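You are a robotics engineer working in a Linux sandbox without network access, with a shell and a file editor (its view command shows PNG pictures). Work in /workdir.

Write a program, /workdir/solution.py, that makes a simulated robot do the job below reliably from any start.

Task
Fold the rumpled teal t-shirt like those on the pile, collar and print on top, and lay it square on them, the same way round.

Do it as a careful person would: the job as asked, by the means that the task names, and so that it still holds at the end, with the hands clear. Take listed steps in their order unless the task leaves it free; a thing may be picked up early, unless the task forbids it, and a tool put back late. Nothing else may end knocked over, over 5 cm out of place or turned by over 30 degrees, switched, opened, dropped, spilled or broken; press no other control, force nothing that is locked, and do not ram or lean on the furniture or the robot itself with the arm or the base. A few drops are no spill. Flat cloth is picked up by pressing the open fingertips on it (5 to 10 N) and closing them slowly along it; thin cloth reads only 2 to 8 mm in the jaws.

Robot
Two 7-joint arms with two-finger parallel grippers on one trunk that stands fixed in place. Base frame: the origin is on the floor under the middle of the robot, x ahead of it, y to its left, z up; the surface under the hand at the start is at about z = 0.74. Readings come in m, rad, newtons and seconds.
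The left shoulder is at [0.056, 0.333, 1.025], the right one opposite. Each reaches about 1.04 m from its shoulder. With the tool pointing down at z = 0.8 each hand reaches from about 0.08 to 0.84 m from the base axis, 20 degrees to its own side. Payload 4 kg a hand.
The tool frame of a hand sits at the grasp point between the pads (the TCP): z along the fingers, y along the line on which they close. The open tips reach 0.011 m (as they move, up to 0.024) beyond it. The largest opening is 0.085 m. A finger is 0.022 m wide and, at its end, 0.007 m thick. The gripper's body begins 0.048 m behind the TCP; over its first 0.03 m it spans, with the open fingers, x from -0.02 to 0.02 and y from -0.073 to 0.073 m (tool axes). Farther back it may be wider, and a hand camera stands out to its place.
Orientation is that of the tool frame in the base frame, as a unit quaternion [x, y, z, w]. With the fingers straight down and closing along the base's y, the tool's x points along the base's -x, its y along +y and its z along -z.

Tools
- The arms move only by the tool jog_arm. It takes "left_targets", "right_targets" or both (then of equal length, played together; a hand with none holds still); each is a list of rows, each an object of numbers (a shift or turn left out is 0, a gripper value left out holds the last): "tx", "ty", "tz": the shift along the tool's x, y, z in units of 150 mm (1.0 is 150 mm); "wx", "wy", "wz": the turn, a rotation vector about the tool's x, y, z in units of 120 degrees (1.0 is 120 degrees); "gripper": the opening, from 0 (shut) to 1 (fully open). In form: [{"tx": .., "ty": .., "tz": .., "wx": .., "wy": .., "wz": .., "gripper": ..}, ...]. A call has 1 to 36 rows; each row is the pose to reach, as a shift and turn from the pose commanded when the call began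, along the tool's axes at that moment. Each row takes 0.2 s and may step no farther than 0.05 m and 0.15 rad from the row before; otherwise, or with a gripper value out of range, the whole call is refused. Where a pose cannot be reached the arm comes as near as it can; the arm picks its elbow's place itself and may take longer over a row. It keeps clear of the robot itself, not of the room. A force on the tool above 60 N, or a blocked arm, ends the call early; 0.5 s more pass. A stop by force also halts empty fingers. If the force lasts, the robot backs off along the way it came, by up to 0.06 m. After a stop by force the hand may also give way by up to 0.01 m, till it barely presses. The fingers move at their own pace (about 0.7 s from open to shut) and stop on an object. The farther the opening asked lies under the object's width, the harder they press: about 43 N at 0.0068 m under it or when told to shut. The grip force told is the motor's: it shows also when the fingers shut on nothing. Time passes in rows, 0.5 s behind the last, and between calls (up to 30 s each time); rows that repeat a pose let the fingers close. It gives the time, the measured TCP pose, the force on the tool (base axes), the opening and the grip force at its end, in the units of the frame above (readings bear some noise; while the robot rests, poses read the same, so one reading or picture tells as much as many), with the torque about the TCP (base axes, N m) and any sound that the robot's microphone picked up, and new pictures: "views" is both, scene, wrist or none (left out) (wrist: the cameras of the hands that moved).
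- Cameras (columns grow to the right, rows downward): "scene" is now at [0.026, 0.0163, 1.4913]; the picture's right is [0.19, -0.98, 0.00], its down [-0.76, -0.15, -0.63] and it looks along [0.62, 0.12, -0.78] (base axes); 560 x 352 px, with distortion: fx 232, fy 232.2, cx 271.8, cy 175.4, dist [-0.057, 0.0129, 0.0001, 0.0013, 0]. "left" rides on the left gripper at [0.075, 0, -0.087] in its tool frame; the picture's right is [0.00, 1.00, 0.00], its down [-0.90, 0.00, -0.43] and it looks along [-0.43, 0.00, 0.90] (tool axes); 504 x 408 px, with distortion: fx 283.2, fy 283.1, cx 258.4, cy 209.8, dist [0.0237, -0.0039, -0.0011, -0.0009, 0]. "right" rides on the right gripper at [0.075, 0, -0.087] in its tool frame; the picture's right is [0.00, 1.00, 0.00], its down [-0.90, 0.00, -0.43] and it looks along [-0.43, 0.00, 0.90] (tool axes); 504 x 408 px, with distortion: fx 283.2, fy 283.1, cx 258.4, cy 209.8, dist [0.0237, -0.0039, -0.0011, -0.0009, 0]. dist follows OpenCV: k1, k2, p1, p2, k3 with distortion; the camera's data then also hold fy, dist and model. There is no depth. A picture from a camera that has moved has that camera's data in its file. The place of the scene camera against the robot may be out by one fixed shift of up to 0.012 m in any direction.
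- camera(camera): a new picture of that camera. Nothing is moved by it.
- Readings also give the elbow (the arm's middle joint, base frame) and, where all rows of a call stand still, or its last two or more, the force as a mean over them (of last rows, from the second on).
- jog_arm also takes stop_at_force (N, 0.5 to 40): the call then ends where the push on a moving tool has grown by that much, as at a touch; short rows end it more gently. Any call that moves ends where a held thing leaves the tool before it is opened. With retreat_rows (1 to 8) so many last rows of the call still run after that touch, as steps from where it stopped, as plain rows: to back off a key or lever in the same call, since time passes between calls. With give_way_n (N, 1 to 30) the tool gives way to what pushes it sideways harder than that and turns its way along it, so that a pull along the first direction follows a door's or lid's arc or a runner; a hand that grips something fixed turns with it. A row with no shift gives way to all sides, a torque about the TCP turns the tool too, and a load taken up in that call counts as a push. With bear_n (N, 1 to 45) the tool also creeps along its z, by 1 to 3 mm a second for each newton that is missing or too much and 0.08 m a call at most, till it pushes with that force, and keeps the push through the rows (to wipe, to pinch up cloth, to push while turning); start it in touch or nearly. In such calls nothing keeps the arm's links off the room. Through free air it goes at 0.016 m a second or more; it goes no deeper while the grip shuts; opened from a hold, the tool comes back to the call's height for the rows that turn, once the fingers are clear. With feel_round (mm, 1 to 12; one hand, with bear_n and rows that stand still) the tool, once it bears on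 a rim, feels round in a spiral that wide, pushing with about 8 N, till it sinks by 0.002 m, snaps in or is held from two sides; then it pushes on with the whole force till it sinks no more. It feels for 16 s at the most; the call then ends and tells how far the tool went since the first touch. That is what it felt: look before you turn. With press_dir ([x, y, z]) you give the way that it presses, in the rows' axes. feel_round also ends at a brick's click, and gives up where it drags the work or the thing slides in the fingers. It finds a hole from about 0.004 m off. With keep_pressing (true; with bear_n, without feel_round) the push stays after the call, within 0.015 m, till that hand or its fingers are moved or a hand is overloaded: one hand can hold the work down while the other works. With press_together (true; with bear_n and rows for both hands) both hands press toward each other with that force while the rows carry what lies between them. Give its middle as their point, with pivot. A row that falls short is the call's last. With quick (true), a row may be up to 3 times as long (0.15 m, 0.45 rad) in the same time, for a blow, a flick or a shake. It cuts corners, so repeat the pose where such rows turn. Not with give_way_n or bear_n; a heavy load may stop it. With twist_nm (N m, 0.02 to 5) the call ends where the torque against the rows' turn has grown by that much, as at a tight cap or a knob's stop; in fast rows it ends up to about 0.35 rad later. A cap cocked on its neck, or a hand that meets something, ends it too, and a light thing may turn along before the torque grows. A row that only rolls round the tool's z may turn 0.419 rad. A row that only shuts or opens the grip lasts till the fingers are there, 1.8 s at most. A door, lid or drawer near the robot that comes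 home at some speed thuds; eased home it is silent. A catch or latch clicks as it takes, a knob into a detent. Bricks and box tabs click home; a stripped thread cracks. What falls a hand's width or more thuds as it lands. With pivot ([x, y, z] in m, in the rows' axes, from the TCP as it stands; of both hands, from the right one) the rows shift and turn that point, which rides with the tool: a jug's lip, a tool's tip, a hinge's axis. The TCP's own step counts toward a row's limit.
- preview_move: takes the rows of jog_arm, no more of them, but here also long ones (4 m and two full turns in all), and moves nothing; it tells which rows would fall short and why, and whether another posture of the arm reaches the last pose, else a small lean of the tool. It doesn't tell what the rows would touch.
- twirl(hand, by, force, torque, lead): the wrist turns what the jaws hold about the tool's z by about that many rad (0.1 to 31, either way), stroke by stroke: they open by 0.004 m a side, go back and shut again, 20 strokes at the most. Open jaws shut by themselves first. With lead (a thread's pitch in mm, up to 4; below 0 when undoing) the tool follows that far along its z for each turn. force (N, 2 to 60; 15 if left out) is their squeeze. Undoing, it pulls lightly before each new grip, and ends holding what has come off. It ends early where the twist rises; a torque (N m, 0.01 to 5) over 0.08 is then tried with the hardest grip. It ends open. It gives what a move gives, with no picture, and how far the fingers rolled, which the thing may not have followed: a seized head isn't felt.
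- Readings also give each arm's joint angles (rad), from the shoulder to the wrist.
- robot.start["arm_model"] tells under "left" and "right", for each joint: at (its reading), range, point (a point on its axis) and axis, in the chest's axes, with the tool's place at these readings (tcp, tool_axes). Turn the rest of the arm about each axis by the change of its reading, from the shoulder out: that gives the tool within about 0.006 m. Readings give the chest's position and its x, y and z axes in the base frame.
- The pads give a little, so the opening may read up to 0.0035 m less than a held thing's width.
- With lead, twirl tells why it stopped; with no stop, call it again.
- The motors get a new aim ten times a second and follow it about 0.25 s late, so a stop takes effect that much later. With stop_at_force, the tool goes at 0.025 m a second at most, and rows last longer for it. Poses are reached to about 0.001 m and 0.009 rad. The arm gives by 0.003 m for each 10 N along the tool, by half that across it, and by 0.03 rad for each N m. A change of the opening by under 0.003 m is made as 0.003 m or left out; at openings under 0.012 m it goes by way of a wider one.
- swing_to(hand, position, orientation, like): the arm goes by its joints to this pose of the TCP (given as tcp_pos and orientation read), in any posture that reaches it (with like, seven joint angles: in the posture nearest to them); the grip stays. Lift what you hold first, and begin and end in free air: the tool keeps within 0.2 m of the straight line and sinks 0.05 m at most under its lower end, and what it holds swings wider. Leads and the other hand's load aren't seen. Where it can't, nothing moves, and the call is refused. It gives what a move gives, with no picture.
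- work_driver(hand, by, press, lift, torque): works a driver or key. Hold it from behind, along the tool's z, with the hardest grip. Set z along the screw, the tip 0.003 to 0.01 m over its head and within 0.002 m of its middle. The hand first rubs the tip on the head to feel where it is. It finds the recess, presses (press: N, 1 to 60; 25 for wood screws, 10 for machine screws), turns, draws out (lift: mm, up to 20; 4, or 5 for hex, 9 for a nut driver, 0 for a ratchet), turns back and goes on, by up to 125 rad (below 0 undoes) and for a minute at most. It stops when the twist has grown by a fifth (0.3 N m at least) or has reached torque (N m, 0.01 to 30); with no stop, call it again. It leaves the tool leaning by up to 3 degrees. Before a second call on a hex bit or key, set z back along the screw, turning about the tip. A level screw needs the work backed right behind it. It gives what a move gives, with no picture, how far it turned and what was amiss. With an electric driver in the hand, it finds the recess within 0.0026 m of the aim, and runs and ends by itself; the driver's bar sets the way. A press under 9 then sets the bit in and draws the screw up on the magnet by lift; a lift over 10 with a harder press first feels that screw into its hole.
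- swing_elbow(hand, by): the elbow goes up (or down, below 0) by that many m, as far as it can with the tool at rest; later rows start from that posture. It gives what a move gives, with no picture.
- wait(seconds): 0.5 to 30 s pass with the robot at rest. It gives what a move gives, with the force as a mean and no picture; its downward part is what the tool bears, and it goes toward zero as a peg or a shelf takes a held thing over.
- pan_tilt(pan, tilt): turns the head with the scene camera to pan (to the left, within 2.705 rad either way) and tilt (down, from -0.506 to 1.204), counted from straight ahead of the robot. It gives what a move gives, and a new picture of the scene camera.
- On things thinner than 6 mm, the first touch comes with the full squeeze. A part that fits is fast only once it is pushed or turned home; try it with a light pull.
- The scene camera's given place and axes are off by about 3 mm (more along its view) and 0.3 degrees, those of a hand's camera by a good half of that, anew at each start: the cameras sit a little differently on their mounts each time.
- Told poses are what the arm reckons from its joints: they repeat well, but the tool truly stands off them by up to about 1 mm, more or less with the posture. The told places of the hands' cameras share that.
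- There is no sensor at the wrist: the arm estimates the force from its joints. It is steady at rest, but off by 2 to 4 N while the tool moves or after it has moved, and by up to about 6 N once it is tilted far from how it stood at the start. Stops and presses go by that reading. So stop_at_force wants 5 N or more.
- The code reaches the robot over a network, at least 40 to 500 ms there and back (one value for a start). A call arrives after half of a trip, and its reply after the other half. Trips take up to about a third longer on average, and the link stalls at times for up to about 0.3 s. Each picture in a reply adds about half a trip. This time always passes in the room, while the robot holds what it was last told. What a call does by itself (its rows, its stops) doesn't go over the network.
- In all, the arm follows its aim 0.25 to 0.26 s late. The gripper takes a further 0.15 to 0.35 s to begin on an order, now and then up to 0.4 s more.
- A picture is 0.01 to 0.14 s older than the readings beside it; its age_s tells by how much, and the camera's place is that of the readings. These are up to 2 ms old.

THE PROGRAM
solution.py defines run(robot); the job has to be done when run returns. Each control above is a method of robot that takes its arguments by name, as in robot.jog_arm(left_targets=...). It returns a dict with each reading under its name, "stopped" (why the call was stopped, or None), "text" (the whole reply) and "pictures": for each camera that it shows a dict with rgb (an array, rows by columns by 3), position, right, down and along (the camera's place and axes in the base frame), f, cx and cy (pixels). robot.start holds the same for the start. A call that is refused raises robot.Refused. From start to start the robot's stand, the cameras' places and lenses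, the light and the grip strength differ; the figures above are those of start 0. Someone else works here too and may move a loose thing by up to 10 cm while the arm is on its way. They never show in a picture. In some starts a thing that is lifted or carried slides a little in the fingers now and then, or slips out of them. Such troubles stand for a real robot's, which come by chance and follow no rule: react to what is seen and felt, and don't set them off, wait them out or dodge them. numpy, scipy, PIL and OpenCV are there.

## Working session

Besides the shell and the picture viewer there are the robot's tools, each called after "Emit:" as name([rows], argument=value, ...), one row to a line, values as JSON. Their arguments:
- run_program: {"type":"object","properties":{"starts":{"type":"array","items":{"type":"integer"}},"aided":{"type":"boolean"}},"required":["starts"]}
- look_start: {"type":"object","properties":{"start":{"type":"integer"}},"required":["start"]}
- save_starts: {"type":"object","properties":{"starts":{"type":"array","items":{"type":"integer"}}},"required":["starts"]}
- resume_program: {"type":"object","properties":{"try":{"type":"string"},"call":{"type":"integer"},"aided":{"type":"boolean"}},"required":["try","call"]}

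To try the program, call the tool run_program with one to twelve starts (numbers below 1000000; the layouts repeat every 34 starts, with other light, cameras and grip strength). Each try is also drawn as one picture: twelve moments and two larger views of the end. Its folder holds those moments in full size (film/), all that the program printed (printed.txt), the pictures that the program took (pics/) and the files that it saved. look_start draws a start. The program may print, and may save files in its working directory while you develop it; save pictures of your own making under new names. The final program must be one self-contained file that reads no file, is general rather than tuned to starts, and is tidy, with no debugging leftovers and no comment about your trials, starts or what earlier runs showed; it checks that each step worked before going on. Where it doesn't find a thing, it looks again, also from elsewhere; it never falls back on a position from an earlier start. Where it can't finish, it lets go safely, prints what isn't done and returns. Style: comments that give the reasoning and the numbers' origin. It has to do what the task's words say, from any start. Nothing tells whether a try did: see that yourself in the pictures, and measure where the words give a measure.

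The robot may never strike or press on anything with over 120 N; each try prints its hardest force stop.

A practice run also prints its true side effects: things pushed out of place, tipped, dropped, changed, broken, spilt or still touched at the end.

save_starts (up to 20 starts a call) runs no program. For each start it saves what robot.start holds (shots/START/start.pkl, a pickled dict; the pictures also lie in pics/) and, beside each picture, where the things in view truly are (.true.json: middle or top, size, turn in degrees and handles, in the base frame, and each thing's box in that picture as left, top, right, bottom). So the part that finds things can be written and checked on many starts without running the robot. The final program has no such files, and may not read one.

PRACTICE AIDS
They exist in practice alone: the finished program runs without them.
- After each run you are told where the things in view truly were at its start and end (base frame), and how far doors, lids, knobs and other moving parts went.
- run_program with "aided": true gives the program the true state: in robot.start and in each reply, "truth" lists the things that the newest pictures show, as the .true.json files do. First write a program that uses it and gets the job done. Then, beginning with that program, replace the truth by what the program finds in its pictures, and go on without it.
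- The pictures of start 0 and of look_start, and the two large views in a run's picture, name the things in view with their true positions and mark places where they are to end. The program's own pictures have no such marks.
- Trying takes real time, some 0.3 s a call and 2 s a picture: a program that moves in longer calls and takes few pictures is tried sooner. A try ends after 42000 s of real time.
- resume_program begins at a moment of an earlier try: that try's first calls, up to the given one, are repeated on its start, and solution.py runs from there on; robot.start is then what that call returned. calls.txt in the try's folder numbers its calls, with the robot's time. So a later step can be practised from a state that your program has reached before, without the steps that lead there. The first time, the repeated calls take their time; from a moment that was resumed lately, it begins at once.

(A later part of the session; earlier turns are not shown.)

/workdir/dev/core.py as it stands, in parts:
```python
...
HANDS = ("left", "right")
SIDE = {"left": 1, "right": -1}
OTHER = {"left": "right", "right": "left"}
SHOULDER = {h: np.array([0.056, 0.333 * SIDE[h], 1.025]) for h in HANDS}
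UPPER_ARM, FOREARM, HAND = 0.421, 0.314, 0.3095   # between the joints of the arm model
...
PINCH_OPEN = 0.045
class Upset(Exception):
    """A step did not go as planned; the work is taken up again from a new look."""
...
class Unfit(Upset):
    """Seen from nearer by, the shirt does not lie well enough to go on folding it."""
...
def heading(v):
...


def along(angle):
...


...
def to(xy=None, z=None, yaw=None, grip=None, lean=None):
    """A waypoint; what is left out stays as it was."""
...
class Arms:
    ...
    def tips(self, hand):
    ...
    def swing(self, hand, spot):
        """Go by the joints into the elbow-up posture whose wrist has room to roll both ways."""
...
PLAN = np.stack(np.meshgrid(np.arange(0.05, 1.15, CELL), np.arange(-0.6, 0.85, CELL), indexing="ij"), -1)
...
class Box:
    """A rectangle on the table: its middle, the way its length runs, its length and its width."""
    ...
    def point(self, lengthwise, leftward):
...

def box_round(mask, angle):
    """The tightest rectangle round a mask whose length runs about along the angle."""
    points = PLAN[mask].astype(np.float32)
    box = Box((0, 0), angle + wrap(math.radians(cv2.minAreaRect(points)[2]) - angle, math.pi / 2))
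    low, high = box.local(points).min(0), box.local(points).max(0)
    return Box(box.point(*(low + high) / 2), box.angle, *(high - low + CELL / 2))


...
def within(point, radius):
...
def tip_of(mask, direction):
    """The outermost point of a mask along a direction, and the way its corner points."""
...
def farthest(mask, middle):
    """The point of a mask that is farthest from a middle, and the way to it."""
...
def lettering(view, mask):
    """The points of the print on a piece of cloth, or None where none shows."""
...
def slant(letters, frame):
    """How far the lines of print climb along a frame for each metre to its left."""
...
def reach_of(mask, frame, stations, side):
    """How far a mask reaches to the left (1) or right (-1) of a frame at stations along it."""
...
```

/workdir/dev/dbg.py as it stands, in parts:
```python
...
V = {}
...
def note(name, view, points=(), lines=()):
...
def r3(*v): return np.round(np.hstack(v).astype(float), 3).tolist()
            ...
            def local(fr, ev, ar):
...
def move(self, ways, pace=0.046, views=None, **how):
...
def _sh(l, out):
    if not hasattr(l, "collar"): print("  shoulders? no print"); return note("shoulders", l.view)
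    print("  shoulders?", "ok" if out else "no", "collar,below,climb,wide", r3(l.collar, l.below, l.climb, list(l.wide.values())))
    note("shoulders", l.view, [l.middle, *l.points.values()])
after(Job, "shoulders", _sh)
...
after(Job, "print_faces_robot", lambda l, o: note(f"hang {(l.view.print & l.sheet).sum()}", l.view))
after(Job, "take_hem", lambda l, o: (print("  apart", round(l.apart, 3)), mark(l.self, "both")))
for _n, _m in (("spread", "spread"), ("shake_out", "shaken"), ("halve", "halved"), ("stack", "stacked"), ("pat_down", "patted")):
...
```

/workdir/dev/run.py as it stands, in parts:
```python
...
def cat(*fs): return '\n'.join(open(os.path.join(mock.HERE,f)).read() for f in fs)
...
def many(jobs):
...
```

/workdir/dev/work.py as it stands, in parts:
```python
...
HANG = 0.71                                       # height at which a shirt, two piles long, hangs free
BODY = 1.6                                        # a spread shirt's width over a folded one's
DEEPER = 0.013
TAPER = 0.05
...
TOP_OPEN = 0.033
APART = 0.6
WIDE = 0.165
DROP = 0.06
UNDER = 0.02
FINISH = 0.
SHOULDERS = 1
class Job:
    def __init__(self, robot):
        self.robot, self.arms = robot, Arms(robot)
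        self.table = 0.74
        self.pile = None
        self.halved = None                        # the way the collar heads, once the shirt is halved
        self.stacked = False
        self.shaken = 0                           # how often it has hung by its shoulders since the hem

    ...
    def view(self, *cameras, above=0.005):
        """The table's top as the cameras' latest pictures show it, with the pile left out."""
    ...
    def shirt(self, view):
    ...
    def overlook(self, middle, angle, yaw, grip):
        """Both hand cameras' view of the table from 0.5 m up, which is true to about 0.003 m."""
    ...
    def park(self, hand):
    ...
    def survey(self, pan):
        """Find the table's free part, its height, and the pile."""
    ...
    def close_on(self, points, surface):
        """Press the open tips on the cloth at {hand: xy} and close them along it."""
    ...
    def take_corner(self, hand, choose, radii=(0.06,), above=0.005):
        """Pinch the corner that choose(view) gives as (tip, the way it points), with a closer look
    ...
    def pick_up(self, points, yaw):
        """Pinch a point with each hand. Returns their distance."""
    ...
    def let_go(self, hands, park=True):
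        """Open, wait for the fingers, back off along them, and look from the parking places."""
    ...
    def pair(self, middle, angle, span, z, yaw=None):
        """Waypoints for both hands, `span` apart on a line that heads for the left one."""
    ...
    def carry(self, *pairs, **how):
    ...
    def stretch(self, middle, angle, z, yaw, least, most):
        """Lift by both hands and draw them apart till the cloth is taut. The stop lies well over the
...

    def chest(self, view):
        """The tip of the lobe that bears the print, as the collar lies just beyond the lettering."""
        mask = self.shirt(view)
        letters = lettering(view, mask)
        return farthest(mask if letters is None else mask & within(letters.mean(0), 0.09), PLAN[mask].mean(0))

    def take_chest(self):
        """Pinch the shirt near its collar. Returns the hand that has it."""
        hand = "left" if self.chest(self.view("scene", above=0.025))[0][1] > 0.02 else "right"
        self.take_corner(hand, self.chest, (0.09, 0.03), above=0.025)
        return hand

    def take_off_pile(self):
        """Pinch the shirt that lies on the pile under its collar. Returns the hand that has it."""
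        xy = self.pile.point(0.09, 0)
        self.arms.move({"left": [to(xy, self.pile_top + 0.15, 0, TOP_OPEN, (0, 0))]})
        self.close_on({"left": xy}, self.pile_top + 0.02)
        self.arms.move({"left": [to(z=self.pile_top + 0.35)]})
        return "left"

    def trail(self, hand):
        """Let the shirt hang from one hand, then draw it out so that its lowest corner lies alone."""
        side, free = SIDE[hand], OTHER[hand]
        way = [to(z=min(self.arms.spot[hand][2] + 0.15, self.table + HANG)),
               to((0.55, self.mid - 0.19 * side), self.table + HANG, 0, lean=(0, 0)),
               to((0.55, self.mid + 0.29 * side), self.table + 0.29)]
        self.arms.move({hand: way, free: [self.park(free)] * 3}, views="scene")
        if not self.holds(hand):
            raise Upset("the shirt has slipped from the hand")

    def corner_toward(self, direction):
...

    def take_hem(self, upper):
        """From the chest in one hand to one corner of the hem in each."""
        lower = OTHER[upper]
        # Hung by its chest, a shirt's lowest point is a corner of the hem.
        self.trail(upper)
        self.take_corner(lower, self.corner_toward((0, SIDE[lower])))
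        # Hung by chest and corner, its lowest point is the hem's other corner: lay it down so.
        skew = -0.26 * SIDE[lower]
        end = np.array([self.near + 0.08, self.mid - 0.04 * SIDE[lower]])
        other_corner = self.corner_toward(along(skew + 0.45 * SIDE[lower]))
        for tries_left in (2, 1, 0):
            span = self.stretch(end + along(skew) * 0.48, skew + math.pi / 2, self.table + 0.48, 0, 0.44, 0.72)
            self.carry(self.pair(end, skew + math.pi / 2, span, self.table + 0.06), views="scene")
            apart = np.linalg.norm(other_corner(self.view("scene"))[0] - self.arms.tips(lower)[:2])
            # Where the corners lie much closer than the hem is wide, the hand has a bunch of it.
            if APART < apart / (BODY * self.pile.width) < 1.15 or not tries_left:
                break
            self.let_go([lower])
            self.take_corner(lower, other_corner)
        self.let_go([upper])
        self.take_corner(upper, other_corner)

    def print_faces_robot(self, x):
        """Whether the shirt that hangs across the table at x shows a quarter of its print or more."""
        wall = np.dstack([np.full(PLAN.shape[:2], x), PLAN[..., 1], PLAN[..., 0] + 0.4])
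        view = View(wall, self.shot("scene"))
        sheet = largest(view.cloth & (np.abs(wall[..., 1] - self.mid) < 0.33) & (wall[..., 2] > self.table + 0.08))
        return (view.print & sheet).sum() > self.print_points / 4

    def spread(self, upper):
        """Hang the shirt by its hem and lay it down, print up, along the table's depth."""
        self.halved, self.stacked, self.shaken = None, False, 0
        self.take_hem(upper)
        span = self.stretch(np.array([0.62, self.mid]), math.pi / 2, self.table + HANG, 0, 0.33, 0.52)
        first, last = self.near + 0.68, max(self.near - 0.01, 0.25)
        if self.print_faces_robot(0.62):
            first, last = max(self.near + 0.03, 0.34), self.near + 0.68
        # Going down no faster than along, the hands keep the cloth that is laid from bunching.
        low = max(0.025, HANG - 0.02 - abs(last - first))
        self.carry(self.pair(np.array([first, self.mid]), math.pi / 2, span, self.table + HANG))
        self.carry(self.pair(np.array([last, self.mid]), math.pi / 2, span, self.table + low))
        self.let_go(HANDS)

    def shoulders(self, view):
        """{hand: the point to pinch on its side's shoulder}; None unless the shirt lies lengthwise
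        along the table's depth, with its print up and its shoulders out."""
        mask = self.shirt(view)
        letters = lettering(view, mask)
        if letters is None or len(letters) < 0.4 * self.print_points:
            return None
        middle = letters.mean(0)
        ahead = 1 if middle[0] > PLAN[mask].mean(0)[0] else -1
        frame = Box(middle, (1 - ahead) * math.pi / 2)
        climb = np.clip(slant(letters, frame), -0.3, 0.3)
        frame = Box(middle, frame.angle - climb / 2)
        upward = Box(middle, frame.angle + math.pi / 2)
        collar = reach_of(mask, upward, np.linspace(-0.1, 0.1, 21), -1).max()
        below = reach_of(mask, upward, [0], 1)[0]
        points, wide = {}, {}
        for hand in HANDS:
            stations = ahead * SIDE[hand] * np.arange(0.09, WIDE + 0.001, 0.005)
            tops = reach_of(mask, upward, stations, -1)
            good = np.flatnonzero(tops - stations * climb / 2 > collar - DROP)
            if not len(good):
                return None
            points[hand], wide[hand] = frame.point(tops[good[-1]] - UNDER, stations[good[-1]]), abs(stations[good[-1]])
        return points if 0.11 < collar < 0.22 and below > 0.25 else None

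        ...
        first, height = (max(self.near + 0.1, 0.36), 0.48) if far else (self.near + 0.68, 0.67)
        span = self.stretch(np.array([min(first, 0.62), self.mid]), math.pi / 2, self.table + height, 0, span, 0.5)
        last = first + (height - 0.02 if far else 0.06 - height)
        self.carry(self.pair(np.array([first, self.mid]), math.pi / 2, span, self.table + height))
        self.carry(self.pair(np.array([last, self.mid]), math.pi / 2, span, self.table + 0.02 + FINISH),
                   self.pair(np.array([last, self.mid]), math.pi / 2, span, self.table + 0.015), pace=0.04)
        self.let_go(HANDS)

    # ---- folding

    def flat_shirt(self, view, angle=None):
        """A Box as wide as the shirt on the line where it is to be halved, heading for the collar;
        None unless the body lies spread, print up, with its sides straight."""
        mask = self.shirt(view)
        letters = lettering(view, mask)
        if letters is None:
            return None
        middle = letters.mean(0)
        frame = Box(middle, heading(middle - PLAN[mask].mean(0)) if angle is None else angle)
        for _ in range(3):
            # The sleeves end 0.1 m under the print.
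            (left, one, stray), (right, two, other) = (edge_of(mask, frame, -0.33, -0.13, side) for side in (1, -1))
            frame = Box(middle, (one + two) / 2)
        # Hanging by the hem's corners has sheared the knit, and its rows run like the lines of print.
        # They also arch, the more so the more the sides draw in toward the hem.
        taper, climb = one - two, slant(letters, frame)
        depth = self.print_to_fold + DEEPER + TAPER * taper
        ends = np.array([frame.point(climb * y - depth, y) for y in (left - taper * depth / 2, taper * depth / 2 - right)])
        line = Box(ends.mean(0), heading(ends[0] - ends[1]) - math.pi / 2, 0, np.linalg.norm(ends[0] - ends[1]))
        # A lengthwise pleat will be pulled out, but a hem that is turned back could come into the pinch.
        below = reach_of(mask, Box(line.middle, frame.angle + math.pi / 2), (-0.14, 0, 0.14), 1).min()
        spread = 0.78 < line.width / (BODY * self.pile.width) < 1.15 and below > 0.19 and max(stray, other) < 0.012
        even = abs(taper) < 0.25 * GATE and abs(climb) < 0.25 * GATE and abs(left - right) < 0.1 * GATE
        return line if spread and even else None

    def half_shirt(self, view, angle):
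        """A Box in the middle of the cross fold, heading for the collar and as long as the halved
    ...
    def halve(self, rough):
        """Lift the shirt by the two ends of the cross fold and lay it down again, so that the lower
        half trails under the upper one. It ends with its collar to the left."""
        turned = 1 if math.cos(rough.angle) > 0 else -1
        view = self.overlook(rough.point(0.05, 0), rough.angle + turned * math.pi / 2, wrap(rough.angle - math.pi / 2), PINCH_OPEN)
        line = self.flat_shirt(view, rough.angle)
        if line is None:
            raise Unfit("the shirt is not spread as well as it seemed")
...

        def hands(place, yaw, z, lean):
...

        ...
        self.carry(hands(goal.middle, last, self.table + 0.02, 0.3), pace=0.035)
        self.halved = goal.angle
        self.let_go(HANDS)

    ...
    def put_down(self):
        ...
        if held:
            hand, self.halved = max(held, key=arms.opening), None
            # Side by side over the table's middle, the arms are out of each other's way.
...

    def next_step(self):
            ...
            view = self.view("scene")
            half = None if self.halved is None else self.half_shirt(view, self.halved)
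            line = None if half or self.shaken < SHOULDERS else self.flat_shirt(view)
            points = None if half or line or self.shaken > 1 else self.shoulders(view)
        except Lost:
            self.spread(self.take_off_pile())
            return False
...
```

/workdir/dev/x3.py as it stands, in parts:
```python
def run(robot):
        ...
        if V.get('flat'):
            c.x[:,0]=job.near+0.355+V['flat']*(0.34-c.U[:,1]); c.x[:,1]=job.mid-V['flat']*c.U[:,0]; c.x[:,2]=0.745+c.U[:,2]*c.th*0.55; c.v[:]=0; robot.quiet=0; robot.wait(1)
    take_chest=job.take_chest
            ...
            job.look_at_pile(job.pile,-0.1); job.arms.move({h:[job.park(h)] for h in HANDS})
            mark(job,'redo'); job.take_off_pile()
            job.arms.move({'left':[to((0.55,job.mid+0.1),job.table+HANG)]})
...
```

View /workdir/dev/t.png

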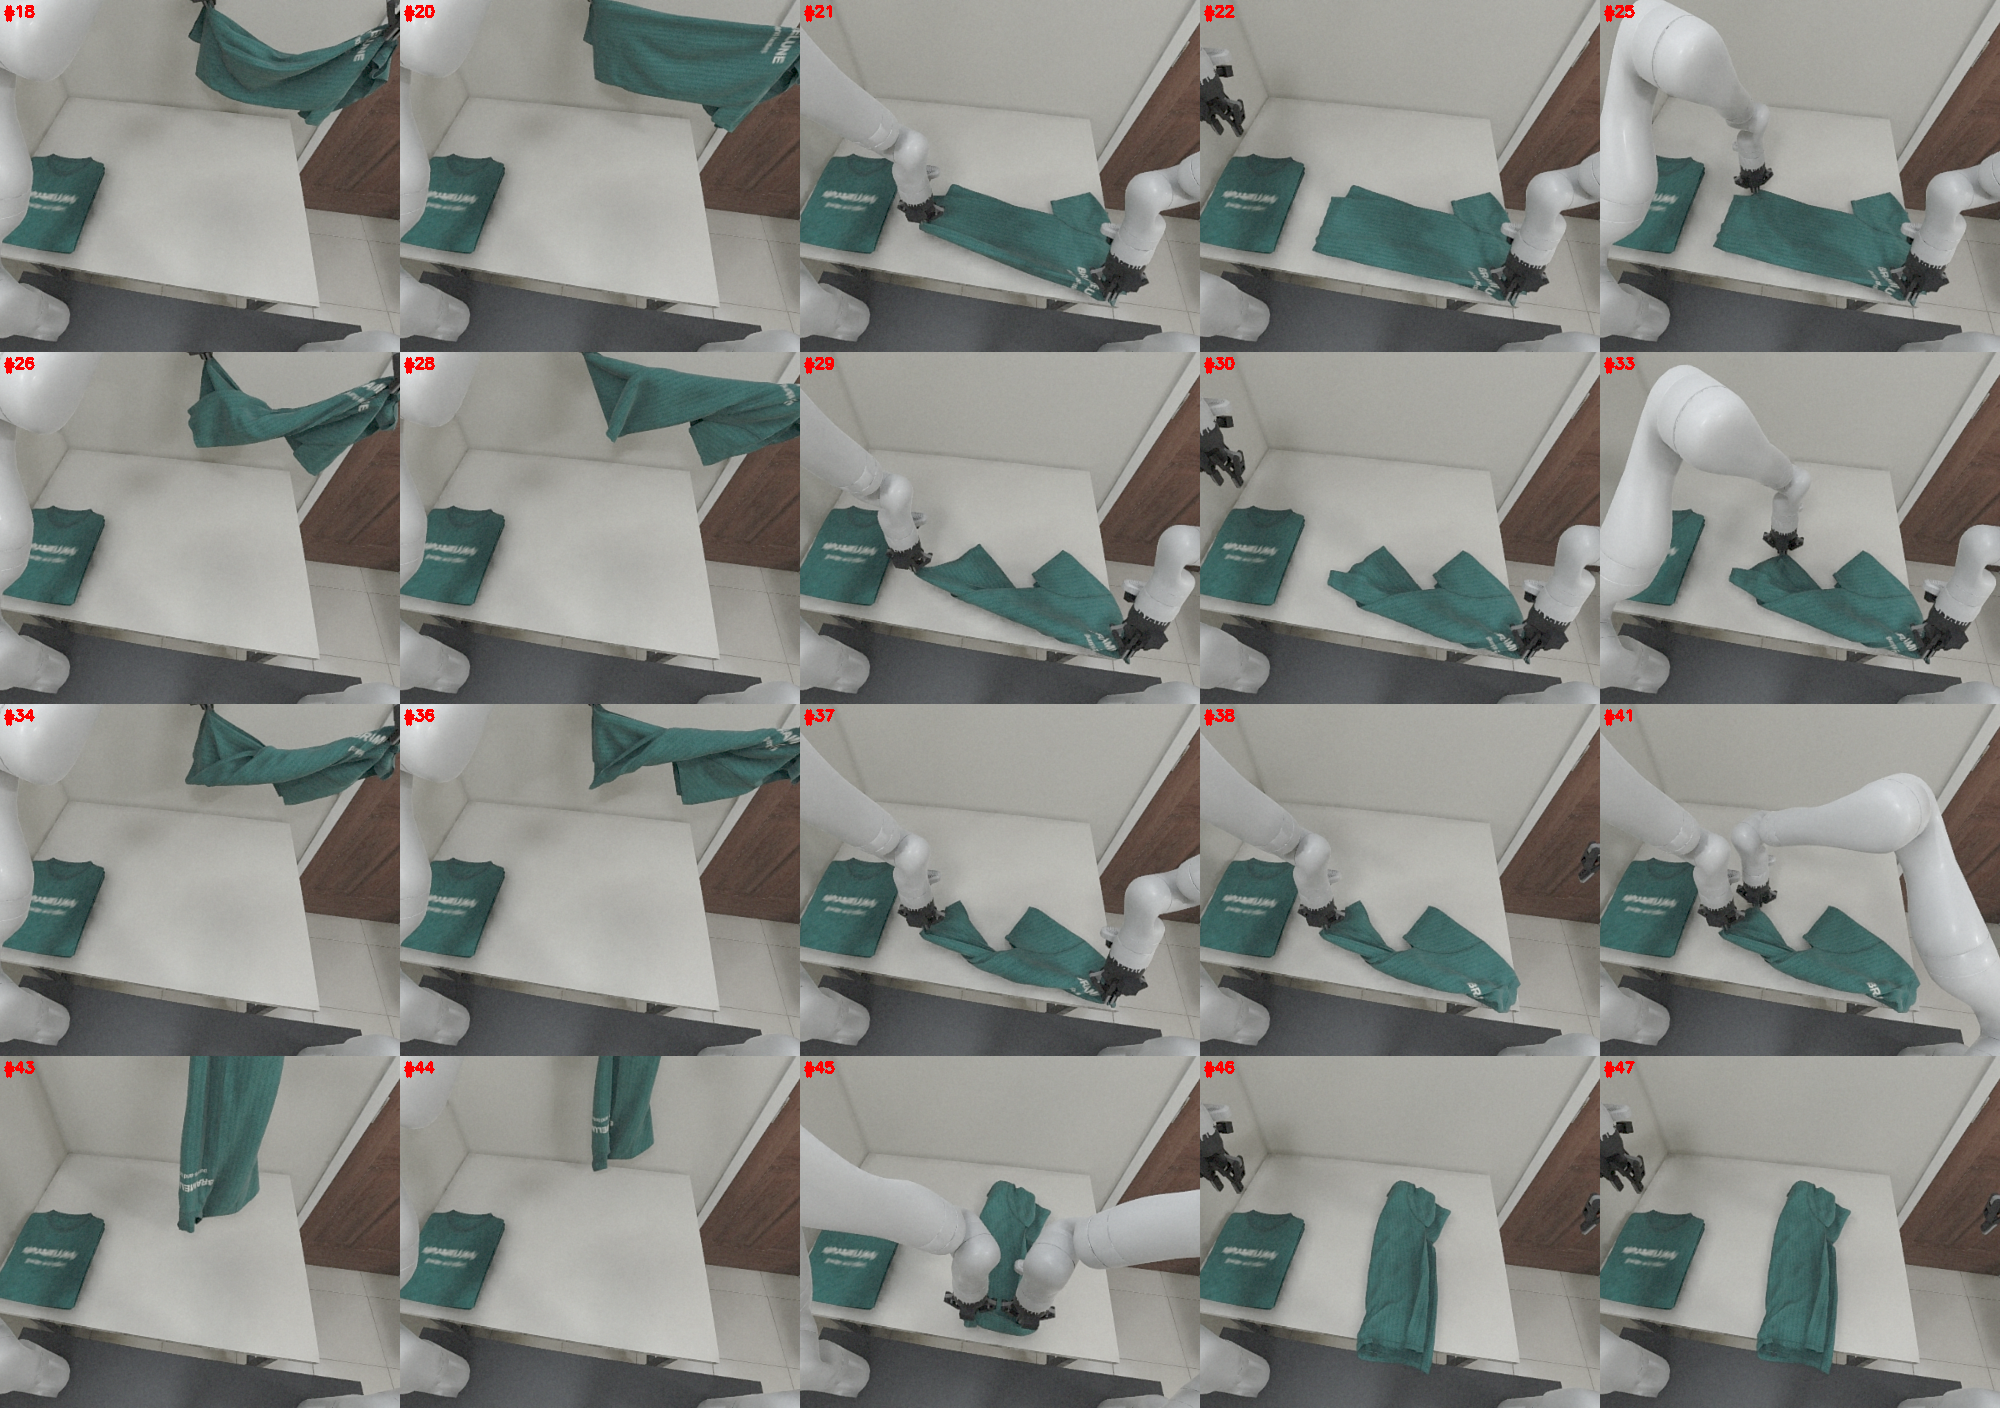

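```bash
cd /workdir/dev; cat > a4.py <<'E'
from off import *
import sys
for run in sorted(glob.glob('/workdir/runs/01[13]_start*')):
    L=open(run+'/log.txt').read().split('\n'); 
    try: k=[i for i,l in enumerate(L) if l.startswith('== both')][0]
    except IndexError: continue
    H=[l for l in L[:k] if l.startswith('[')][-1]
    a,b=[np.array(ast.literal_eval(x)) for x in re.findall(r'[LR](\[.*?\])',H)]
    lower,upper,s=(a,b,1) if a[2]>b[2] else (b,a,-1)
    skew=-0.26*s; d=(upper-lower)[:2]
    txt=open(run+'/printed.txt').read(); sp=re.findall(r'span ([\d.]+)',txt.split('spread')[0])
    t=[l for l in L[:k] if 'truth' in l][-1]; c=np.array(ast.literal_eval(re.search(r'truth (\[\[.*?\]\])',t)[1]))
    print(run[-11:],'perp %.3f lateral %.3f'%(d@along(skew),-s*d@along(skew+math.pi/2)),sp,'lower-to-corner %.3f upper-to-corner %.3f'%(np.linalg.norm(c[:2]-lower,axis=1).min(),np.linalg.norm(c[:2]-upper,axis=1).min()))
E
python a4.py
```

```text
011_start14 perp 0.304 lateral 0.152 ['0.509', '0.579', '0.391'] lower-to-corner 0.027 upper-to-corner 0.018
011_start15 perp 0.351 lateral 0.183 ['0.575', '0.446'] lower-to-corner 0.017 upper-to-corner 0.011
011_start16 perp 0.260 lateral 0.189 ['0.51', '0.369'] lower-to-corner 0.017 upper-to-corner 0.014
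011_start17 perp 0.309 lateral 0.166 ['0.527', '0.398'] lower-to-corner 0.029 upper-to-corner 0.001
011_start19 perp 0.342 lateral 0.179 ['0.494', '0.576', '0.43'] lower-to-corner 0.028 upper-to-corner 0.016
011_start20 perp 0.327 lateral 0.159 ['0.495', '0.552', '0.421'] lower-to-corner 0.025 upper-to-corner 0.005
011_start21 perp 0.335 lateral 0.134 ['0.546', '0.407'] lower-to-corner 0.015 upper-to-corner 0.010
011_start22 perp 0.289 lateral 0.179 ['0.503', '0.409'] lower-to-corner 0.023 upper-to-corner 0.015
011_start23 perp 0.327 lateral 0.101 ['0.498', '0.503', '0.413'] lower-to-corner 0.060 upper-to-corner 0.017
011_start24 perp 0.317 lateral 0.156 ['0.514', '0.412'] lower-to-corner 0.026 upper-to-corner 0.015
011_start25 perp 0.312 lateral 0.149 ['0.534', '0.408'] lower-to-corner 0.015 upper-to-corner 0.015
013_start14 perp 0.293 lateral 0.017 ['0.495', '0.31'] lower-to-corner 0.024 upper-to-corner 0.027
013_start16 perp 0.246 lateral 0.162 ['0.55', '0.349'] lower-to-corner 0.001 upper-to-corner 0.037
013_start26 perp 0.229 lateral 0.116 ['0.488'] lower-to-corner 0.009 upper-to-corner 0.029
013_start27 perp 0.294 lateral 0.153 ['0.555', '0.388'] lower-to-corner 0.013 upper-to-corner 0.016
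013_start28 perp 0.248 lateral 0.147 ['0.517', '0.332'] lower-to-corner 0.016 upper-to-corner 0.032
013_start29 perp 0.128 lateral 0.038 ['0.51', '0.583', '0.508', '0.129'] lower-to-corner 0.130 upper-to-corner 0.003
013_start30 perp 0.264 lateral 0.043 ['0.506', '0.274'] lower-to-corner 0.066 upper-to-corner 0.028
013_start31 perp 0.210 lateral 0.256 ['0.471', '0.463'] lower-to-corner 0.057 upper-to-corner 0.311
013_start32 perp 0.289 lateral 0.041 ['0.511', '0.324'] lower-to-corner 0.059 upper-to-corner 0.026
013_start33 perp 0.265 lateral 0.154 ['0.566', '0.372'] lower-to-corner 0.007 upper-to-corner 0.016
013_start34 perp 0.344 lateral 0.143 ['0.551', '0.44'] lower-to-corner 0.024 upper-to-corner 0.003
013_start35 perp 0.269 lateral 0.152 ['0.568', '0.351'] lower-to-corner 0.010 upper-to-corner 0.013
```

```bash
cd /workdir/dev; awk '/^class Arms/,/^def gap/' ../runs/011_start16/solution.py > /tmp/a; awk '/^class Arms/,/^def gap/' core.py > /tmp/b; diff /tmp/a /tmp/b; awk '/def close_on/,/def take_corner/' ../runs/011_start16/solution.py; grep -n "^INSET\|^HANG\|^PINCH" ../runs/011_start16/solution.py; grep "truth\|^\[" ../runs/011_start16/log.txt | cut -c1-150 | sed -n '20,44p'
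```

```text
35d34
<         trace(self, reply)
77c76
<         steps = round(max(self.spot[h][4] for h in hands) / V.get("step", 0.0055))
---
>         steps = round(max(self.spot[h][4] for h in hands) / 0.0055)
84c83
<         return self.play(rows, "both", bear_n=V.get("bear", 8))
---
>         return self.play(rows, "scene", bear_n=8)
    def close_on(self, points, before):
        """Press the open tips on the cloth at {hand: xy} and close them along it."""
        arms = self.arms
        for hand in points:
            arms.aim[hand] = arms.measured(hand)
        arms.move({h: [to(xy, self.table + 0.045), to(z=self.table + 0.007)] for h, xy in points.items()})
        arms.squeeze(list(points))
        print("  grip", [round(arms.opening(h) * 1000, 1) for h in points], [round(arms.read[h + "_wrist_force"][2]) for h in points])
        for hand in points:
            if not self.holds(hand):
                raise Missed(f"the {hand} fingers closed on nothing")
        self.check_unmoved(before, points.values())

    def holds(self, hand):
        return self.arms.spot[hand][4] < 0.001 < self.arms.opening(hand)

    def take_corner(self, hand, choose, radii=(0.06,), above=0.005):
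15:PINCH_OPEN = 0.045
467:INSET = 0.02                                      # of a pinch from the cloth's edge: a finger's width
468:HANG = 0.71                                       # height at which a shirt, two piles long, hangs free
      truth [[0.461, 0.157, 0.742], [0.526, 0.034, 0.741], [0.398, 0.042, 0.743], [0.53, 0.126, 0.741]] neck [0.591, -0.092, 0.749] top 0.881 open 0.1
[37.0|120] L[0.419, 0.419, 1.039] F[-1, 0, 0] o45.4 R[0.595, -0.055, 0.954] F[-1, -2, 2] o44.6 
      truth [[0.461, 0.157, 0.742], [0.526, 0.034, 0.741], [0.398, 0.042, 0.743], [0.53, 0.126, 0.741]] neck [0.591, -0.092, 0.749] top 0.881 open 0.1
[38.9|126] L[0.419, 0.419, 1.039] F[-1, 0, 0] o45.4 R[0.574, -0.058, 0.864] F[0, 0, 2] o44.6 
      truth [[0.461, 0.157, 0.742], [0.526, 0.034, 0.741], [0.398, 0.042, 0.743], [0.53, 0.126, 0.741]] neck [0.591, -0.092, 0.749] top 0.881 open 0.1
[40.7|155] L[0.419, 0.419, 1.039] F[0, 0, 1] o45.4 R[0.579, -0.072, 0.751] F[0, -2, 14] o46.1 
      truth [[0.461, 0.157, 0.742], [0.526, 0.033, 0.741], [0.398, 0.042, 0.744], [0.53, 0.126, 0.741]] neck [0.591, -0.091, 0.75] top 0.878 open 0.13
[43.8|560] L[0.419, 0.419, 1.039] F[0, 0, 1] o45.4 R[0.58, -0.073, 0.752] F[0, -1, 8] o7.2 
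      truth [[0.461, 0.157, 0.742], [0.526, 0.033, 0.741], [0.398, 0.041, 0.744], [0.53, 0.126, 0.741]] neck [0.594, -0.089, 0.747] top 0.878 open 0.1
[52.1|1075] L[0.419, 0.419, 1.039] F[-1, 0, 1] o45.4 R[0.549, -0.306, 1.026] F[-1, 0, 1] o4.7 
      truth [[0.559, -0.025, 0.742], [0.51, -0.135, 0.741], [0.578, -0.178, 0.788], [0.411, -0.25, 0.75]] neck [0.563, -0.254, 0.96] top 1.046 open 0.
[55.7|1237] L[0.57, -0.01, 0.909] F[0, -1, 1] o45.4 R[0.549, -0.306, 1.027] F[0, 0, 0] o4.7 
      truth [[0.559, -0.025, 0.742], [0.51, -0.135, 0.741], [0.578, -0.178, 0.788], [0.411, -0.25, 0.75]] neck [0.564, -0.254, 0.961] top 1.046 open 0
[58.0|1349] L[0.558, -0.006, 0.748] F[0, 1, 1] o45.4 R[0.549, -0.306, 1.027] F[0, 1, 0] o4.7 
      truth [[0.558, -0.024, 0.742], [0.51, -0.135, 0.741], [0.578, -0.177, 0.788], [0.411, -0.25, 0.75]] neck [0.563, -0.254, 0.961] top 1.046 open 0
[61.1|1512] L[0.558, -0.007, 0.741] F[-1, 0, 7] o4.3 R[0.549, -0.306, 1.027] F[0, 1, 1] o4.7 
      truth [[0.558, -0.028, 0.743], [0.51, -0.135, 0.741], [0.579, -0.178, 0.786], [0.411, -0.249, 0.75]] neck [0.563, -0.253, 0.961] top 1.046 open 
[66.0|1787] L[0.847, 0.018, 1.214] F[0, 1, -1] o3.2 R[0.742, -0.379, 1.216] F[1, 0, 1] o4.7 
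      truth [[0.839, 0.015, 1.2], [0.79, -0.087, 0.832], [0.842, -0.204, 1.013], [0.684, -0.252, 0.922]] neck [0.78, -0.318, 1.175] top 1.237 open 0.1
[69.7|2009] L[0.863, 0.076, 1.215] F[-1, 0, -1] o3.2 R[0.727, -0.438, 1.218] F[0, 2, 2] o5.0 stopped in row 15 (right hand): the force on the tool cha
      truth [[0.854, 0.072, 1.201], [0.789, -0.088, 0.865], [0.817, -0.239, 1.053], [0.695, -0.252, 0.961]] neck [0.769, -0.383, 1.201] top 1.239 open
[71.4|2092] L[0.862, 0.067, 1.221] F[0, 1, -2] o3.2 R[0.731, -0.428, 1.218] F[1, 0, 2] o4.7 
      truth [[0.854, 0.062, 1.206], [0.787, -0.085, 0.862], [0.82, -0.243, 1.035], [0.69, -0.265, 0.943]] neck [0.772, -0.376, 1.192] top 1.244 open 0
[76.4|2375] L[0.398, 0.193, 0.802] F[-1, 1, 2] o3.2 R[0.268, -0.307, 0.797] F[1, -1, 2] o4.7 
      truth [[0.383, 0.19, 0.794], [0.614, -0.057, 0.742], [0.443, -0.145, 0.774], [0.426, -0.212, 0.741]] neck [0.299, -0.255, 0.78] top 0.822 open 0
```

```bash
cd /workdir/dev; python - <<'E'
s=open('work.py').read()
a=s.index('    def chest(self, view):'); b=s.index('    def trail(self, hand):')
s=s[:a]+'''    def chest(self, view):
        """The tip of the lobe that bears the print, as the collar lies just beyond the lettering."""
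        mask = self.shirt(view)
        letters = lettering(view, mask)
        if letters is not None:
            return farthest(mask & within(letters.mean(0), 0.09), PLAN[mask].mean(0))
        return farthest(mask, PLAN[mask].mean(0)) if self.collar is None else tip_of(mask, along(self.collar))

    def take_chest(self):
        """Pinch the shirt near its collar. Returns the hand that has it."""
        tip = self.chest(self.view("scene", above=0.025))[0]
        if self.halved:
            return self.take_top(tip, self.table + 0.005)
        hand = "left" if tip[1] > 0.02 else "right"
        self.take_corner(hand, self.chest, (0.09, 0.03), above=0.025)
        return hand

    def take_top(self, xy, surface):
        """Pinch the upper layers alone of a folded shirt, with the fingers less far apart."""
        self.arms.move({"left": [to(xy, surface + 0.13, 0, TOP_OPEN, (0, 0))]})
        self.close_on({"left": xy}, surface)
        self.arms.move({"left": [to(z=surface + 0.33)]})
        return "left"

'''+s[b:]
a=s.index('    def take_hem(self, upper):'); b=s.index('    def print_faces_robot')
s=s[:a]+'''    def take_hem(self, upper):
        """From the chest in one hand to one corner of the hem in each."""
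        lower = OTHER[upper]
        skew = -0.26 * SIDE[lower]
        end = np.array([self.near + 0.08, self.mid - 0.04 * SIDE[lower]])
        other_corner = self.corner_toward(along(skew + 0.45 * SIDE[lower]))
        afresh = True
        for _ in range(5):
            # Hung by its chest, a shirt's lowest point is a corner of the hem.
            if afresh:
                self.trail(upper)
            self.take_corner(lower, self.corner_toward((0, SIDE[lower])) if afresh else other_corner)
            # Hung by chest and corner, its lowest point is the hem's other corner: lay it down so.
            span = self.stretch(end + along(skew) * 0.48, skew + math.pi / 2, self.table + 0.48, 0, 0.44, 0.72)
            self.carry(self.pair(end, skew + math.pi / 2, span, self.table + 0.06), views="scene")
            ahead, aside = Box(self.arms.tips(lower)[:2], skew).local(other_corner(self.view("scene"))[0])
            # A corner that lies more toward the chest than ahead belongs to a sleeve. One that lies much
            # closer than the hem is wide tells that the hand has a bunch; it had better take that one.
            apart, of_hem = math.hypot(ahead, aside), abs(aside) < ahead
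            if of_hem and APART < apart / (BODY * self.pile.width) < 1.15:
                self.let_go([upper])
                return self.take_corner(upper, other_corner)
            self.let_go([lower])
            afresh = not (afresh and of_hem)
        raise Upset("the corners of the hem do not come free")

'''+s[b:]
s=s.replace("self.halved, self.stacked, self.shaken = None, False, 0","self.collar, self.halved, self.stacked, self.shaken = None, False, False, 0")
s=s.replace('''        self.carry(self.pair(np.array([last, self.mid]), math.pi / 2, span, self.table + low))
''','''        self.carry(self.pair(np.array([last, self.mid]), math.pi / 2, span, self.table + low))
        self.collar = 0 if first > last else math.pi
''')
s=s.replace("        self.halved = None                        # the way the collar heads, once the shirt is halved\n        self.stacked = False\n",
"        self.collar = None                        # the way it heads, where the shirt was laid down so\n        self.halved = self.stacked = False\n")
s=s.replace("        self.halved = goal.angle\n","        self.collar, self.halved = goal.angle, True\n")
s=s.replace("        self.halved = None\n        self.lay_on_pile","        self.collar, self.halved = None, False\n        self.lay_on_pile")
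s=s.replace("hand, self.halved = max(held, key=arms.opening), None","hand, self.collar, self.halved = max(held, key=arms.opening), None, False")
s=s.replace("half = None if self.halved is None else self.half_shirt(view, self.halved)","half = self.half_shirt(view, self.collar) if self.halved else None")
s=s.replace("self.spread(self.take_off_pile())","self.spread(self.take_top(self.pile.point(0.09, 0), self.pile_top + 0.02))")
s=s.replace("points = None if half or line or self.shaken > 1 else self.shoulders(view)","points = None if self.halved or line or self.shaken > 1 else self.shoulders(view)")
s=s.replace("line = None if half or self.shaken < SHOULDERS else","line = None if self.halved or self.shaken < SHOULDERS else")
a=s.index('    def shoulders(self, view):'); b=s.index('    # ---- folding')
s=s[:a]+'''    def shoulders(self, view, ahead=None):
        """A Box from one shoulder's pinch to the other's, heading for the collar; None unless the
        shirt lies along the table's depth with its print up and its shoulders out."""
        mask = self.shirt(view)
        letters = lettering(view, mask)
        if letters is None or len(letters) < 0.4 * self.print_points:
            return None
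        middle = letters.mean(0)
        if ahead is None:
            if np.ptp(PLAN[mask][:, 0]) < 1.25 * self.pile.length:
                return None
            ahead = 1 if middle[0] > PLAN[mask].mean(0)[0] else -1
        # A slant of the print may be a turn of the whole or a shear; half of it is taken for each.
        frame = Box(middle, (1 - ahead) * math.pi / 2)
        climb = np.clip(slant(letters, frame), -0.3, 0.3) / 2
        frame, upward = Box(middle, frame.angle - climb), Box(middle, frame.angle - climb + math.pi / 2)
        collar = reach_of(mask, upward, np.linspace(-0.1, 0.1, 21), -1).max()
        ends, wide = [], []
        for side in (1, -1):
            stations = side * np.arange(0.09, WIDE + 0.001, 0.005)
            tops = reach_of(mask, upward, stations, -1)
            high = np.flatnonzero(tops - climb * stations > collar - DROP)
            if not (len(high) and 0.11 < collar < 0.22):
                return None
            ends.append(frame.point(tops[high[-1]] - UNDER, stations[high[-1]]))
            wide.append(stations[high[-1]])
        return box_across(*ends)

    def shake_out(self, rough):
        """Hang the shirt by its shoulders, drawn taut, and lay it down again the same way round."""
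        ahead = 1 if math.cos(rough.angle) > 0 else -1
        line = self.shoulders(self.overlook(rough.point(-0.05, 0), math.pi / 2, 0, PINCH_OPEN), ahead)
        if line is None:
            raise Unfit("the shirt's shoulders do not lie as well as they seemed")
        span = self.pick_up({h: line.point(0, ahead * SIDE[h] * line.width / 2) for h in HANDS}, 0)
        self.shaken += 1
        first, height = (max(self.near + 0.1, 0.36), 0.48) if ahead > 0 else (self.near + 0.68, 0.67)
        span = self.stretch(np.array([min(first, 0.62), self.mid]), math.pi / 2, self.table + height, 0, span, 0.5)
        last = first + (height - 0.02 if ahead > 0 else 0.06 - height)
        self.carry(self.pair(np.array([first, self.mid]), math.pi / 2, span, self.table + height))
        self.carry(self.pair(np.array([last, self.mid]), math.pi / 2, span, self.table + 0.02 + FINISH),
                   self.pair(np.array([last, self.mid]), math.pi / 2, span, self.table + 0.015), pace=0.04)
        self.let_go(HANDS)

'''+s[b:]
s=s.replace('''        ends = np.array([frame.point(climb * y - depth, y) for y in (left - taper * depth / 2, taper * depth / 2 - right)])
        line = Box(ends.mean(0), heading(ends[0] - ends[1]) - math.pi / 2, 0, np.linalg.norm(ends[0] - ends[1]))
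''','''        ends = [frame.point(climb * y - depth, y) for y in (left - taper * depth / 2, taper * depth / 2 - right)]
        line = box_across(*ends)
''')
s=s.replace("APART = 0.6","APART = 0.55").replace("DEEPER = 0.013","DEEPER = 0.015")
open('work.py','w').write(s)
s=open('core.py').read()
s=s.replace('''def box_round(mask, angle):''','''def box_across(left, right):
    return Box((left + right) / 2, heading(left - right) - math.pi / 2, 0, np.linalg.norm(left - right))


def box_round(mask, angle):''')
open('core.py','w').write(s)
s=open('dbg.py').read()
s=s.replace('''"collar,below,climb,wide", r3(l.collar, l.below, l.climb, list(l.wide.values())))
    note("shoulders", l.view, [l.middle, *l.points.values()])''','''"collar,climb,wide", r3(l.collar, l.climb * 2, l.wide))
    note("shoulders", l.view, [l.middle, *l.ends])''')
s=s.replace('print("  shoulders? no print")','print("  shoulders? no print or short")')
s=s.replace('print("  apart", round(l.apart, 3))','print("  apart", r3(l.apart, l.ahead, l.aside))')
open('dbg.py','w').write(s)
s=open('x3.py').read()
s=s.replace("job.take_off_pile()","job.take_top(job.pile.point(0.09,0),job.pile_top+0.02)")
s=s.replace("c.v[:]=0; robot.quiet=0","c.x[:,1]+=V.get('shear',0)*(0.34-c.U[:,1]); c.v[:]=0; robot.quiet=0")
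open('x3.py','w').write(s)
E
cat > x4.py <<'E'
def run(robot):
    job=Job(robot); arms=job.arms; job.survey(0.15); job.holds=lambda h:True
    for span in (0.15,0.25,0.33,0.42):
        for first in (0.28,0.31,0.34):
            arms.move({h:[p] for h,p in job.pair(np.array([0.62,job.mid]),math.pi/2,span,job.table+HANG,0).items()})
            try:
                job.carry(job.pair(np.array([first,job.mid]),math.pi/2,span,job.table+HANG))
                print(span,first,np.round(arms.read['left_joint angles'],2),np.round(arms.read['right_joint angles'],2),[(arms.aim[h][0]-arms.aim[h][1][:,2]*HAND-SHOULDER[h]).round(2) for h in HANDS])
            except Upset as e: print(span,first,e); [arms.swing(h,job.park(h)) for h in HANDS]
E
python - <<'E'
from run import *
import os
os.chdir('/workdir/dev')
J=(14,0)
many([((cat('core.py','work.py','dbg.py','x4.py'),s,0),dict(nocloth=True)) for s in J])
for s in J: print(s,open(f'/tmp/m/{s}_0/printed.txt').read())
E
grep -B3 -A3 "^\[11[0-3]" ../runs/013_start14/log.txt | grep -v truth | cut -c1-170
```

```text
14 table [0.74, 0.2, -0.365] pile [0.78, 0.404, 0.465, 0.0, 0.359, 0.281, 0.158, 873.0]
0.15 0.28 [ 0.62 -0.09 -0.19  0.67 -0.07  1.85 -0.86] [ 0.46 -0.16 -0.17  0.74 -0.14  1.86 -0.74] [array([ 0.09, -0.11,  0.68]), array([0.08, 0.08, 0.68])]
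0.15 0.31 [ 0.61 -0.04 -0.18  0.63 -0.03  1.85 -0.82] [ 0.45 -0.11 -0.19  0.7  -0.1   1.85 -0.7 ] [array([ 0.11, -0.12,  0.68]), array([0.1 , 0.09, 0.68])]
0.15 0.34 [ 0.61  0.   -0.16  0.59 -0.    1.84 -0.77] [ 0.44 -0.06 -0.2   0.66 -0.05  1.84 -0.67] [array([ 0.13, -0.13,  0.68]), array([0.12, 0.1 , 0.68])]
0.25 0.28 [ 0.54 -0.18 -0.11  0.76 -0.12  1.85 -0.73] [ 0.35 -0.24 -0.1   0.81 -0.19  1.86 -0.58] [array([ 0.07, -0.07,  0.68]), array([0.06, 0.05, 0.67])]
0.25 0.31 [ 0.54 -0.13 -0.11  0.71 -0.07  1.85 -0.69] [ 0.32 -0.18 -0.13  0.76 -0.15  1.86 -0.55] [array([ 0.09, -0.08,  0.68]), array([0.08, 0.06, 0.68])]
0.25 0.34 [ 0.54 -0.07 -0.1   0.66 -0.03  1.85 -0.66] [ 0.3  -0.13 -0.16  0.72 -0.1   1.85 -0.53] [array([ 0.12, -0.09,  0.68]), array([0.1 , 0.07, 0.68])]
0.33 0.28 [ 0.5  -0.24 -0.05  0.8  -0.11  1.86 -0.63] [ 0.24 -0.3  -0.05  0.85 -0.22  1.86 -0.43] [array([ 0.05, -0.04,  0.67]), array([0.04, 0.02, 0.67])]
0.33 0.31 [ 0.51 -0.19 -0.05  0.77 -0.06  1.85 -0.6 ] [ 0.18 -0.24 -0.1   0.81 -0.19  1.86 -0.4 ] [array([ 0.08, -0.06,  0.68]), array([0.06, 0.04, 0.67])]
0.33 0.34 [ 0.52 -0.13 -0.03  0.72 -0.03  1.85 -0.57] [ 0.13 -0.17 -0.15  0.75 -0.16  1.86 -0.39] [array([ 0.1 , -0.07,  0.68]), array([0.09, 0.05, 0.68])]
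  !!MOCK 75.6 short right 0.004 at [ 0.28 -0.24  1.44] q [ 0.75 -0.91 -0.02  2.53 -0.46 -0.72  0.12]
  !!MOCK 75.8 short right 0.034 at [ 0.28 -0.24  1.44] q [ 0.77 -0.85 -0.01  2.53 -0.39 -0.85  0.07]
  !!MOCK 76.0 short right 0.061 at [ 0.28 -0.24  1.43] q [-0.59 -0.78 -0.13  2.53  0.54 -1.27 -1.39]
  !!MOCK 76.2 short right 0.077 at [ 0.28 -0.23  1.43] q [-1.2  -0.58 -0.86  2.53 -0.03 -1.81 -1.35]
  !!MOCK 76.2 head right link 1
  !!MOCK 76.4 short right 0.078 at [ 0.28 -0.23  1.43] q [-1.2  -0.58 -0.86  2.53 -0.03 -1.82 -1.35]
  !!MOCK 76.8 short right 0.079 at [ 0.27 -0.23  1.43] q [-1.2  -0.57 -0.87  2.53 -0.04 -1.83 -1.36]
  !!MOCK 77.0 short right 0.080 at [ 0.27 -0.23  1.43] q [-1.2  -0.57 -0.87  2.53 -0.04 -1.83 -1.36]
0.42 0.28 the right arm fell short
0.42 0.31 [ 0.28 -0.24 -0.06  0.81 -0.14  1.86 -0.43] [ 0.2  -0.28 -0.03  0.84 -0.12  1.86 -0.3 ] [array([ 0.06, -0.04,  0.67]), array([0.05, 0.02, 0.67])]
0.42 0.34 [ 0.26 -0.18 -0.08  0.76 -0.1   1.86 -0.41] [ 0.18 -0.22 -0.05  0.79 -0.09  1.85 -0.28] [array([ 0.09, -0.05,  0.68]), array([0.08, 0.03, 0.67])]
END clock 103 active 0 real 14

0 table [0.74, 0.3, -0.27] pile [0.778, 0.504, 0.565, 0.0, 0.359, 0.281, 0.157, 864.0]
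0.15 0.28 [ 0.42 -0.26 -0.06  0.81 -0.15  1.86 -0.58] [ 0.73  0.03 -0.28  0.58  0.02  1.84 -0.99] [array([ 0.05, -0.04,  0.67]), array([0.11, 0.16, 0.68])]
0.15 0.31 [ 0.41 -0.2  -0.08  0.78 -0.1   1.85 -0.56] [ 0.72  0.06 -0.25  0.54  0.05  1.84 -0.94] [array([ 0.07, -0.05,  0.68]), array([0.13, 0.17, 0.68])]
0.15 0.34 [ 0.41 -0.14 -0.08  0.73 -0.06  1.85 -0.53] [ 0.7   0.08 -0.22  0.55  0.05  1.79 -0.88] [array([ 0.1 , -0.06,  0.68]), array([0.14, 0.17, 0.67])]
0.25 0.28 [ 0.36 -0.32 -0.01  0.86 -0.12  1.86 -0.45] [ 0.62 -0.07 -0.21  0.67 -0.06  1.85 -0.88] [array([ 0.03, -0.02,  0.67]), array([0.09, 0.12, 0.68])]
0.25 0.31 [ 0.36 -0.26 -0.02  0.82 -0.07  1.85 -0.43] [ 0.62 -0.02 -0.2   0.62 -0.02  1.85 -0.83] [array([ 0.06, -0.03,  0.67]), array([0.11, 0.13, 0.68])]
0.25 0.34 [ 0.37 -0.2  -0.01  0.78 -0.03  1.85 -0.41] [ 0.62  0.02 -0.18  0.58  0.01  1.84 -0.79] [array([ 0.08, -0.04,  0.68]), array([0.13, 0.13, 0.68])]
  !!MOCK 62.9 short left 0.005 at [0.28 0.25 1.44] q [ 0.41 -0.92  0.01  2.53 -0.04 -0.64 -0.3 ]
  !!MOCK 63.1 short left 0.035 at [0.28 0.25 1.43] q [ 0.36 -0.86 -0.    2.53 -0.   -0.77 -0.37]
  !!MOCK 63.3 short left 0.062 at [0.28 0.25 1.43] q [-0.86 -0.8  -0.12  2.53  0.63 -1.39 -1.52]
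  !!MOCK 63.5 short left 0.079 at [0.28 0.25 1.43] q [-1.27 -0.57 -0.87  2.53 -0.03 -1.83 -1.3 ]
  !!MOCK 63.5 head left link 1
  !!MOCK 63.9 short left 0.080 at [0.28 0.25 1.43] q [-1.27 -0.56 -0.88  2.53 -0.04 -1.84 -1.29]
  !!MOCK 64.1 short left 0.081 at [0.28 0.25 1.43] q [-1.27 -0.56 -0.89  2.53 -0.04 -1.85 -1.3 ]
  !!MOCK 64.5 short left 0.082 at [0.27 0.25 1.43] q [-1.27 -0.56 -0.9   2.53 -0.05 -1.86 -1.3 ]
  !!MOCK 64.7 short left 0.083 at [0.27 0.25 1.43] q [-1.27 -0.55 -0.9   2.53 -0.05 -1.87 -1.3 ]
  !!MOCK 65.1 short left 0.084 at [0.27 0.25 1.43] q [-1.27 -0.54 -0.91  2.53 -0.05 -1.88 -1.3 ]
  !!MOCK 65.3 short left 0.085 at [0.27 0.25 1.43] q [-1.28 -0.54 -0.92  2.53 -0.06 -1.89 -1.3 ]
0.33 0.28 the left arm fell short
0.33 0.31 [ 0.17 -0.3  -0.02  0.85 -0.11  1.85 -0.26] [ 0.5  -0.1  -0.17  0.69 -0.08  1.85 -0.73] [array([ 0.04, -0.02,  0.67]), array([0.1 , 0.1 , 0.68])]
0.33 0.34 [ 0.15 -0.23 -0.04  0.8  -0.09  1.85 -0.25] [ 0.5  -0.04 -0.17  0.64 -0.03  1.85 -0.7 ] [array([ 0.08, -0.02,  0.67]), array([0.12, 0.11, 0.68])]
  !!MOCK 98.4 short left 0.004 at [0.29 0.29 1.44] q [ 0.28 -0.92  0.01  2.53 -0.13 -0.65 -0.02]
  !!MOCK 98.6 short left 0.034 at [0.29 0.29 1.44] q [ 0.24 -0.86  0.    2.53 -0.07 -0.78 -0.1 ]
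  !!MOCK 98.8 short left 0.061 at [0.29 0.29 1.43] q [-1.09 -0.8  -0.13  2.53  0.63 -1.43 -1.37]
  !!MOCK 98.8 head left link 1
  !!MOCK 99.0 short left 0.077 at [0.29 0.29 1.43] q [-1.48 -0.58 -0.86  2.53 -0.01 -1.84 -1.15]
  !!MOCK 99.2 short left 0.078 at [0.29 0.29 1.43] q [-1.48 -0.58 -0.87  2.53 -0.02 -1.84 -1.15]
  !!MOCK 99.6 short left 0.088 at [0.27 0.29 1.43] q [-1.55 -0.52 -0.94  2.53 -0.05 -1.98 -1.17]
0.42 0.28 the left arm fell short
0.42 0.31 [ 0.08 -0.32  0.    0.86 -0.07  1.86 -0.13] [ 0.39 -0.17 -0.12  0.74 -0.12  1.86 -0.6 ] [array([ 0.03, -0.01,  0.67]), array([0.08, 0.07, 0.68])]
0.42 0.34 [ 0.07 -0.25 -0.01  0.82 -0.06  1.85 -0.12] [ 0.38 -0.11 -0.14  0.7  -0.08  1.85 -0.57] [array([ 0.07, -0.01,  0.67]), array([0.11, 0.08, 0.68])]
END clock 125 active 0 real 14

[103.8|3527] L[0.621, 0.143, 1.449] F[-1, -1, -1] o6.4 R[0.62, -0.175, 1.448] F[-2, 0, -1] o3.5 
      q [0.34, 0.23, 0.04, 0.58, -0.03, 1.41, -0.32] [0.22, 0.24, -0.11, 0.56, 0.08, 1.45, -0.3]
[113.4|4162] L[0.253, 0.14, 1.448] F[1, -2, -1] o6.1 R[0.257, -0.166, 1.452] F[-3, -4, 0] o3.5 
      q [0.51, -0.29, -0.07, 0.84, -0.15, 1.86, -0.69] [1.27, -0.9, -0.06, 2.54, -0.72, -0.88, 0.16]
[120.2|4458] L[0.258, 0.14, 1.473] F[0, -1, -1] o5.8 R[0.264, -0.164, 1.479] F[-2, -5, 0] o44.8 
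```

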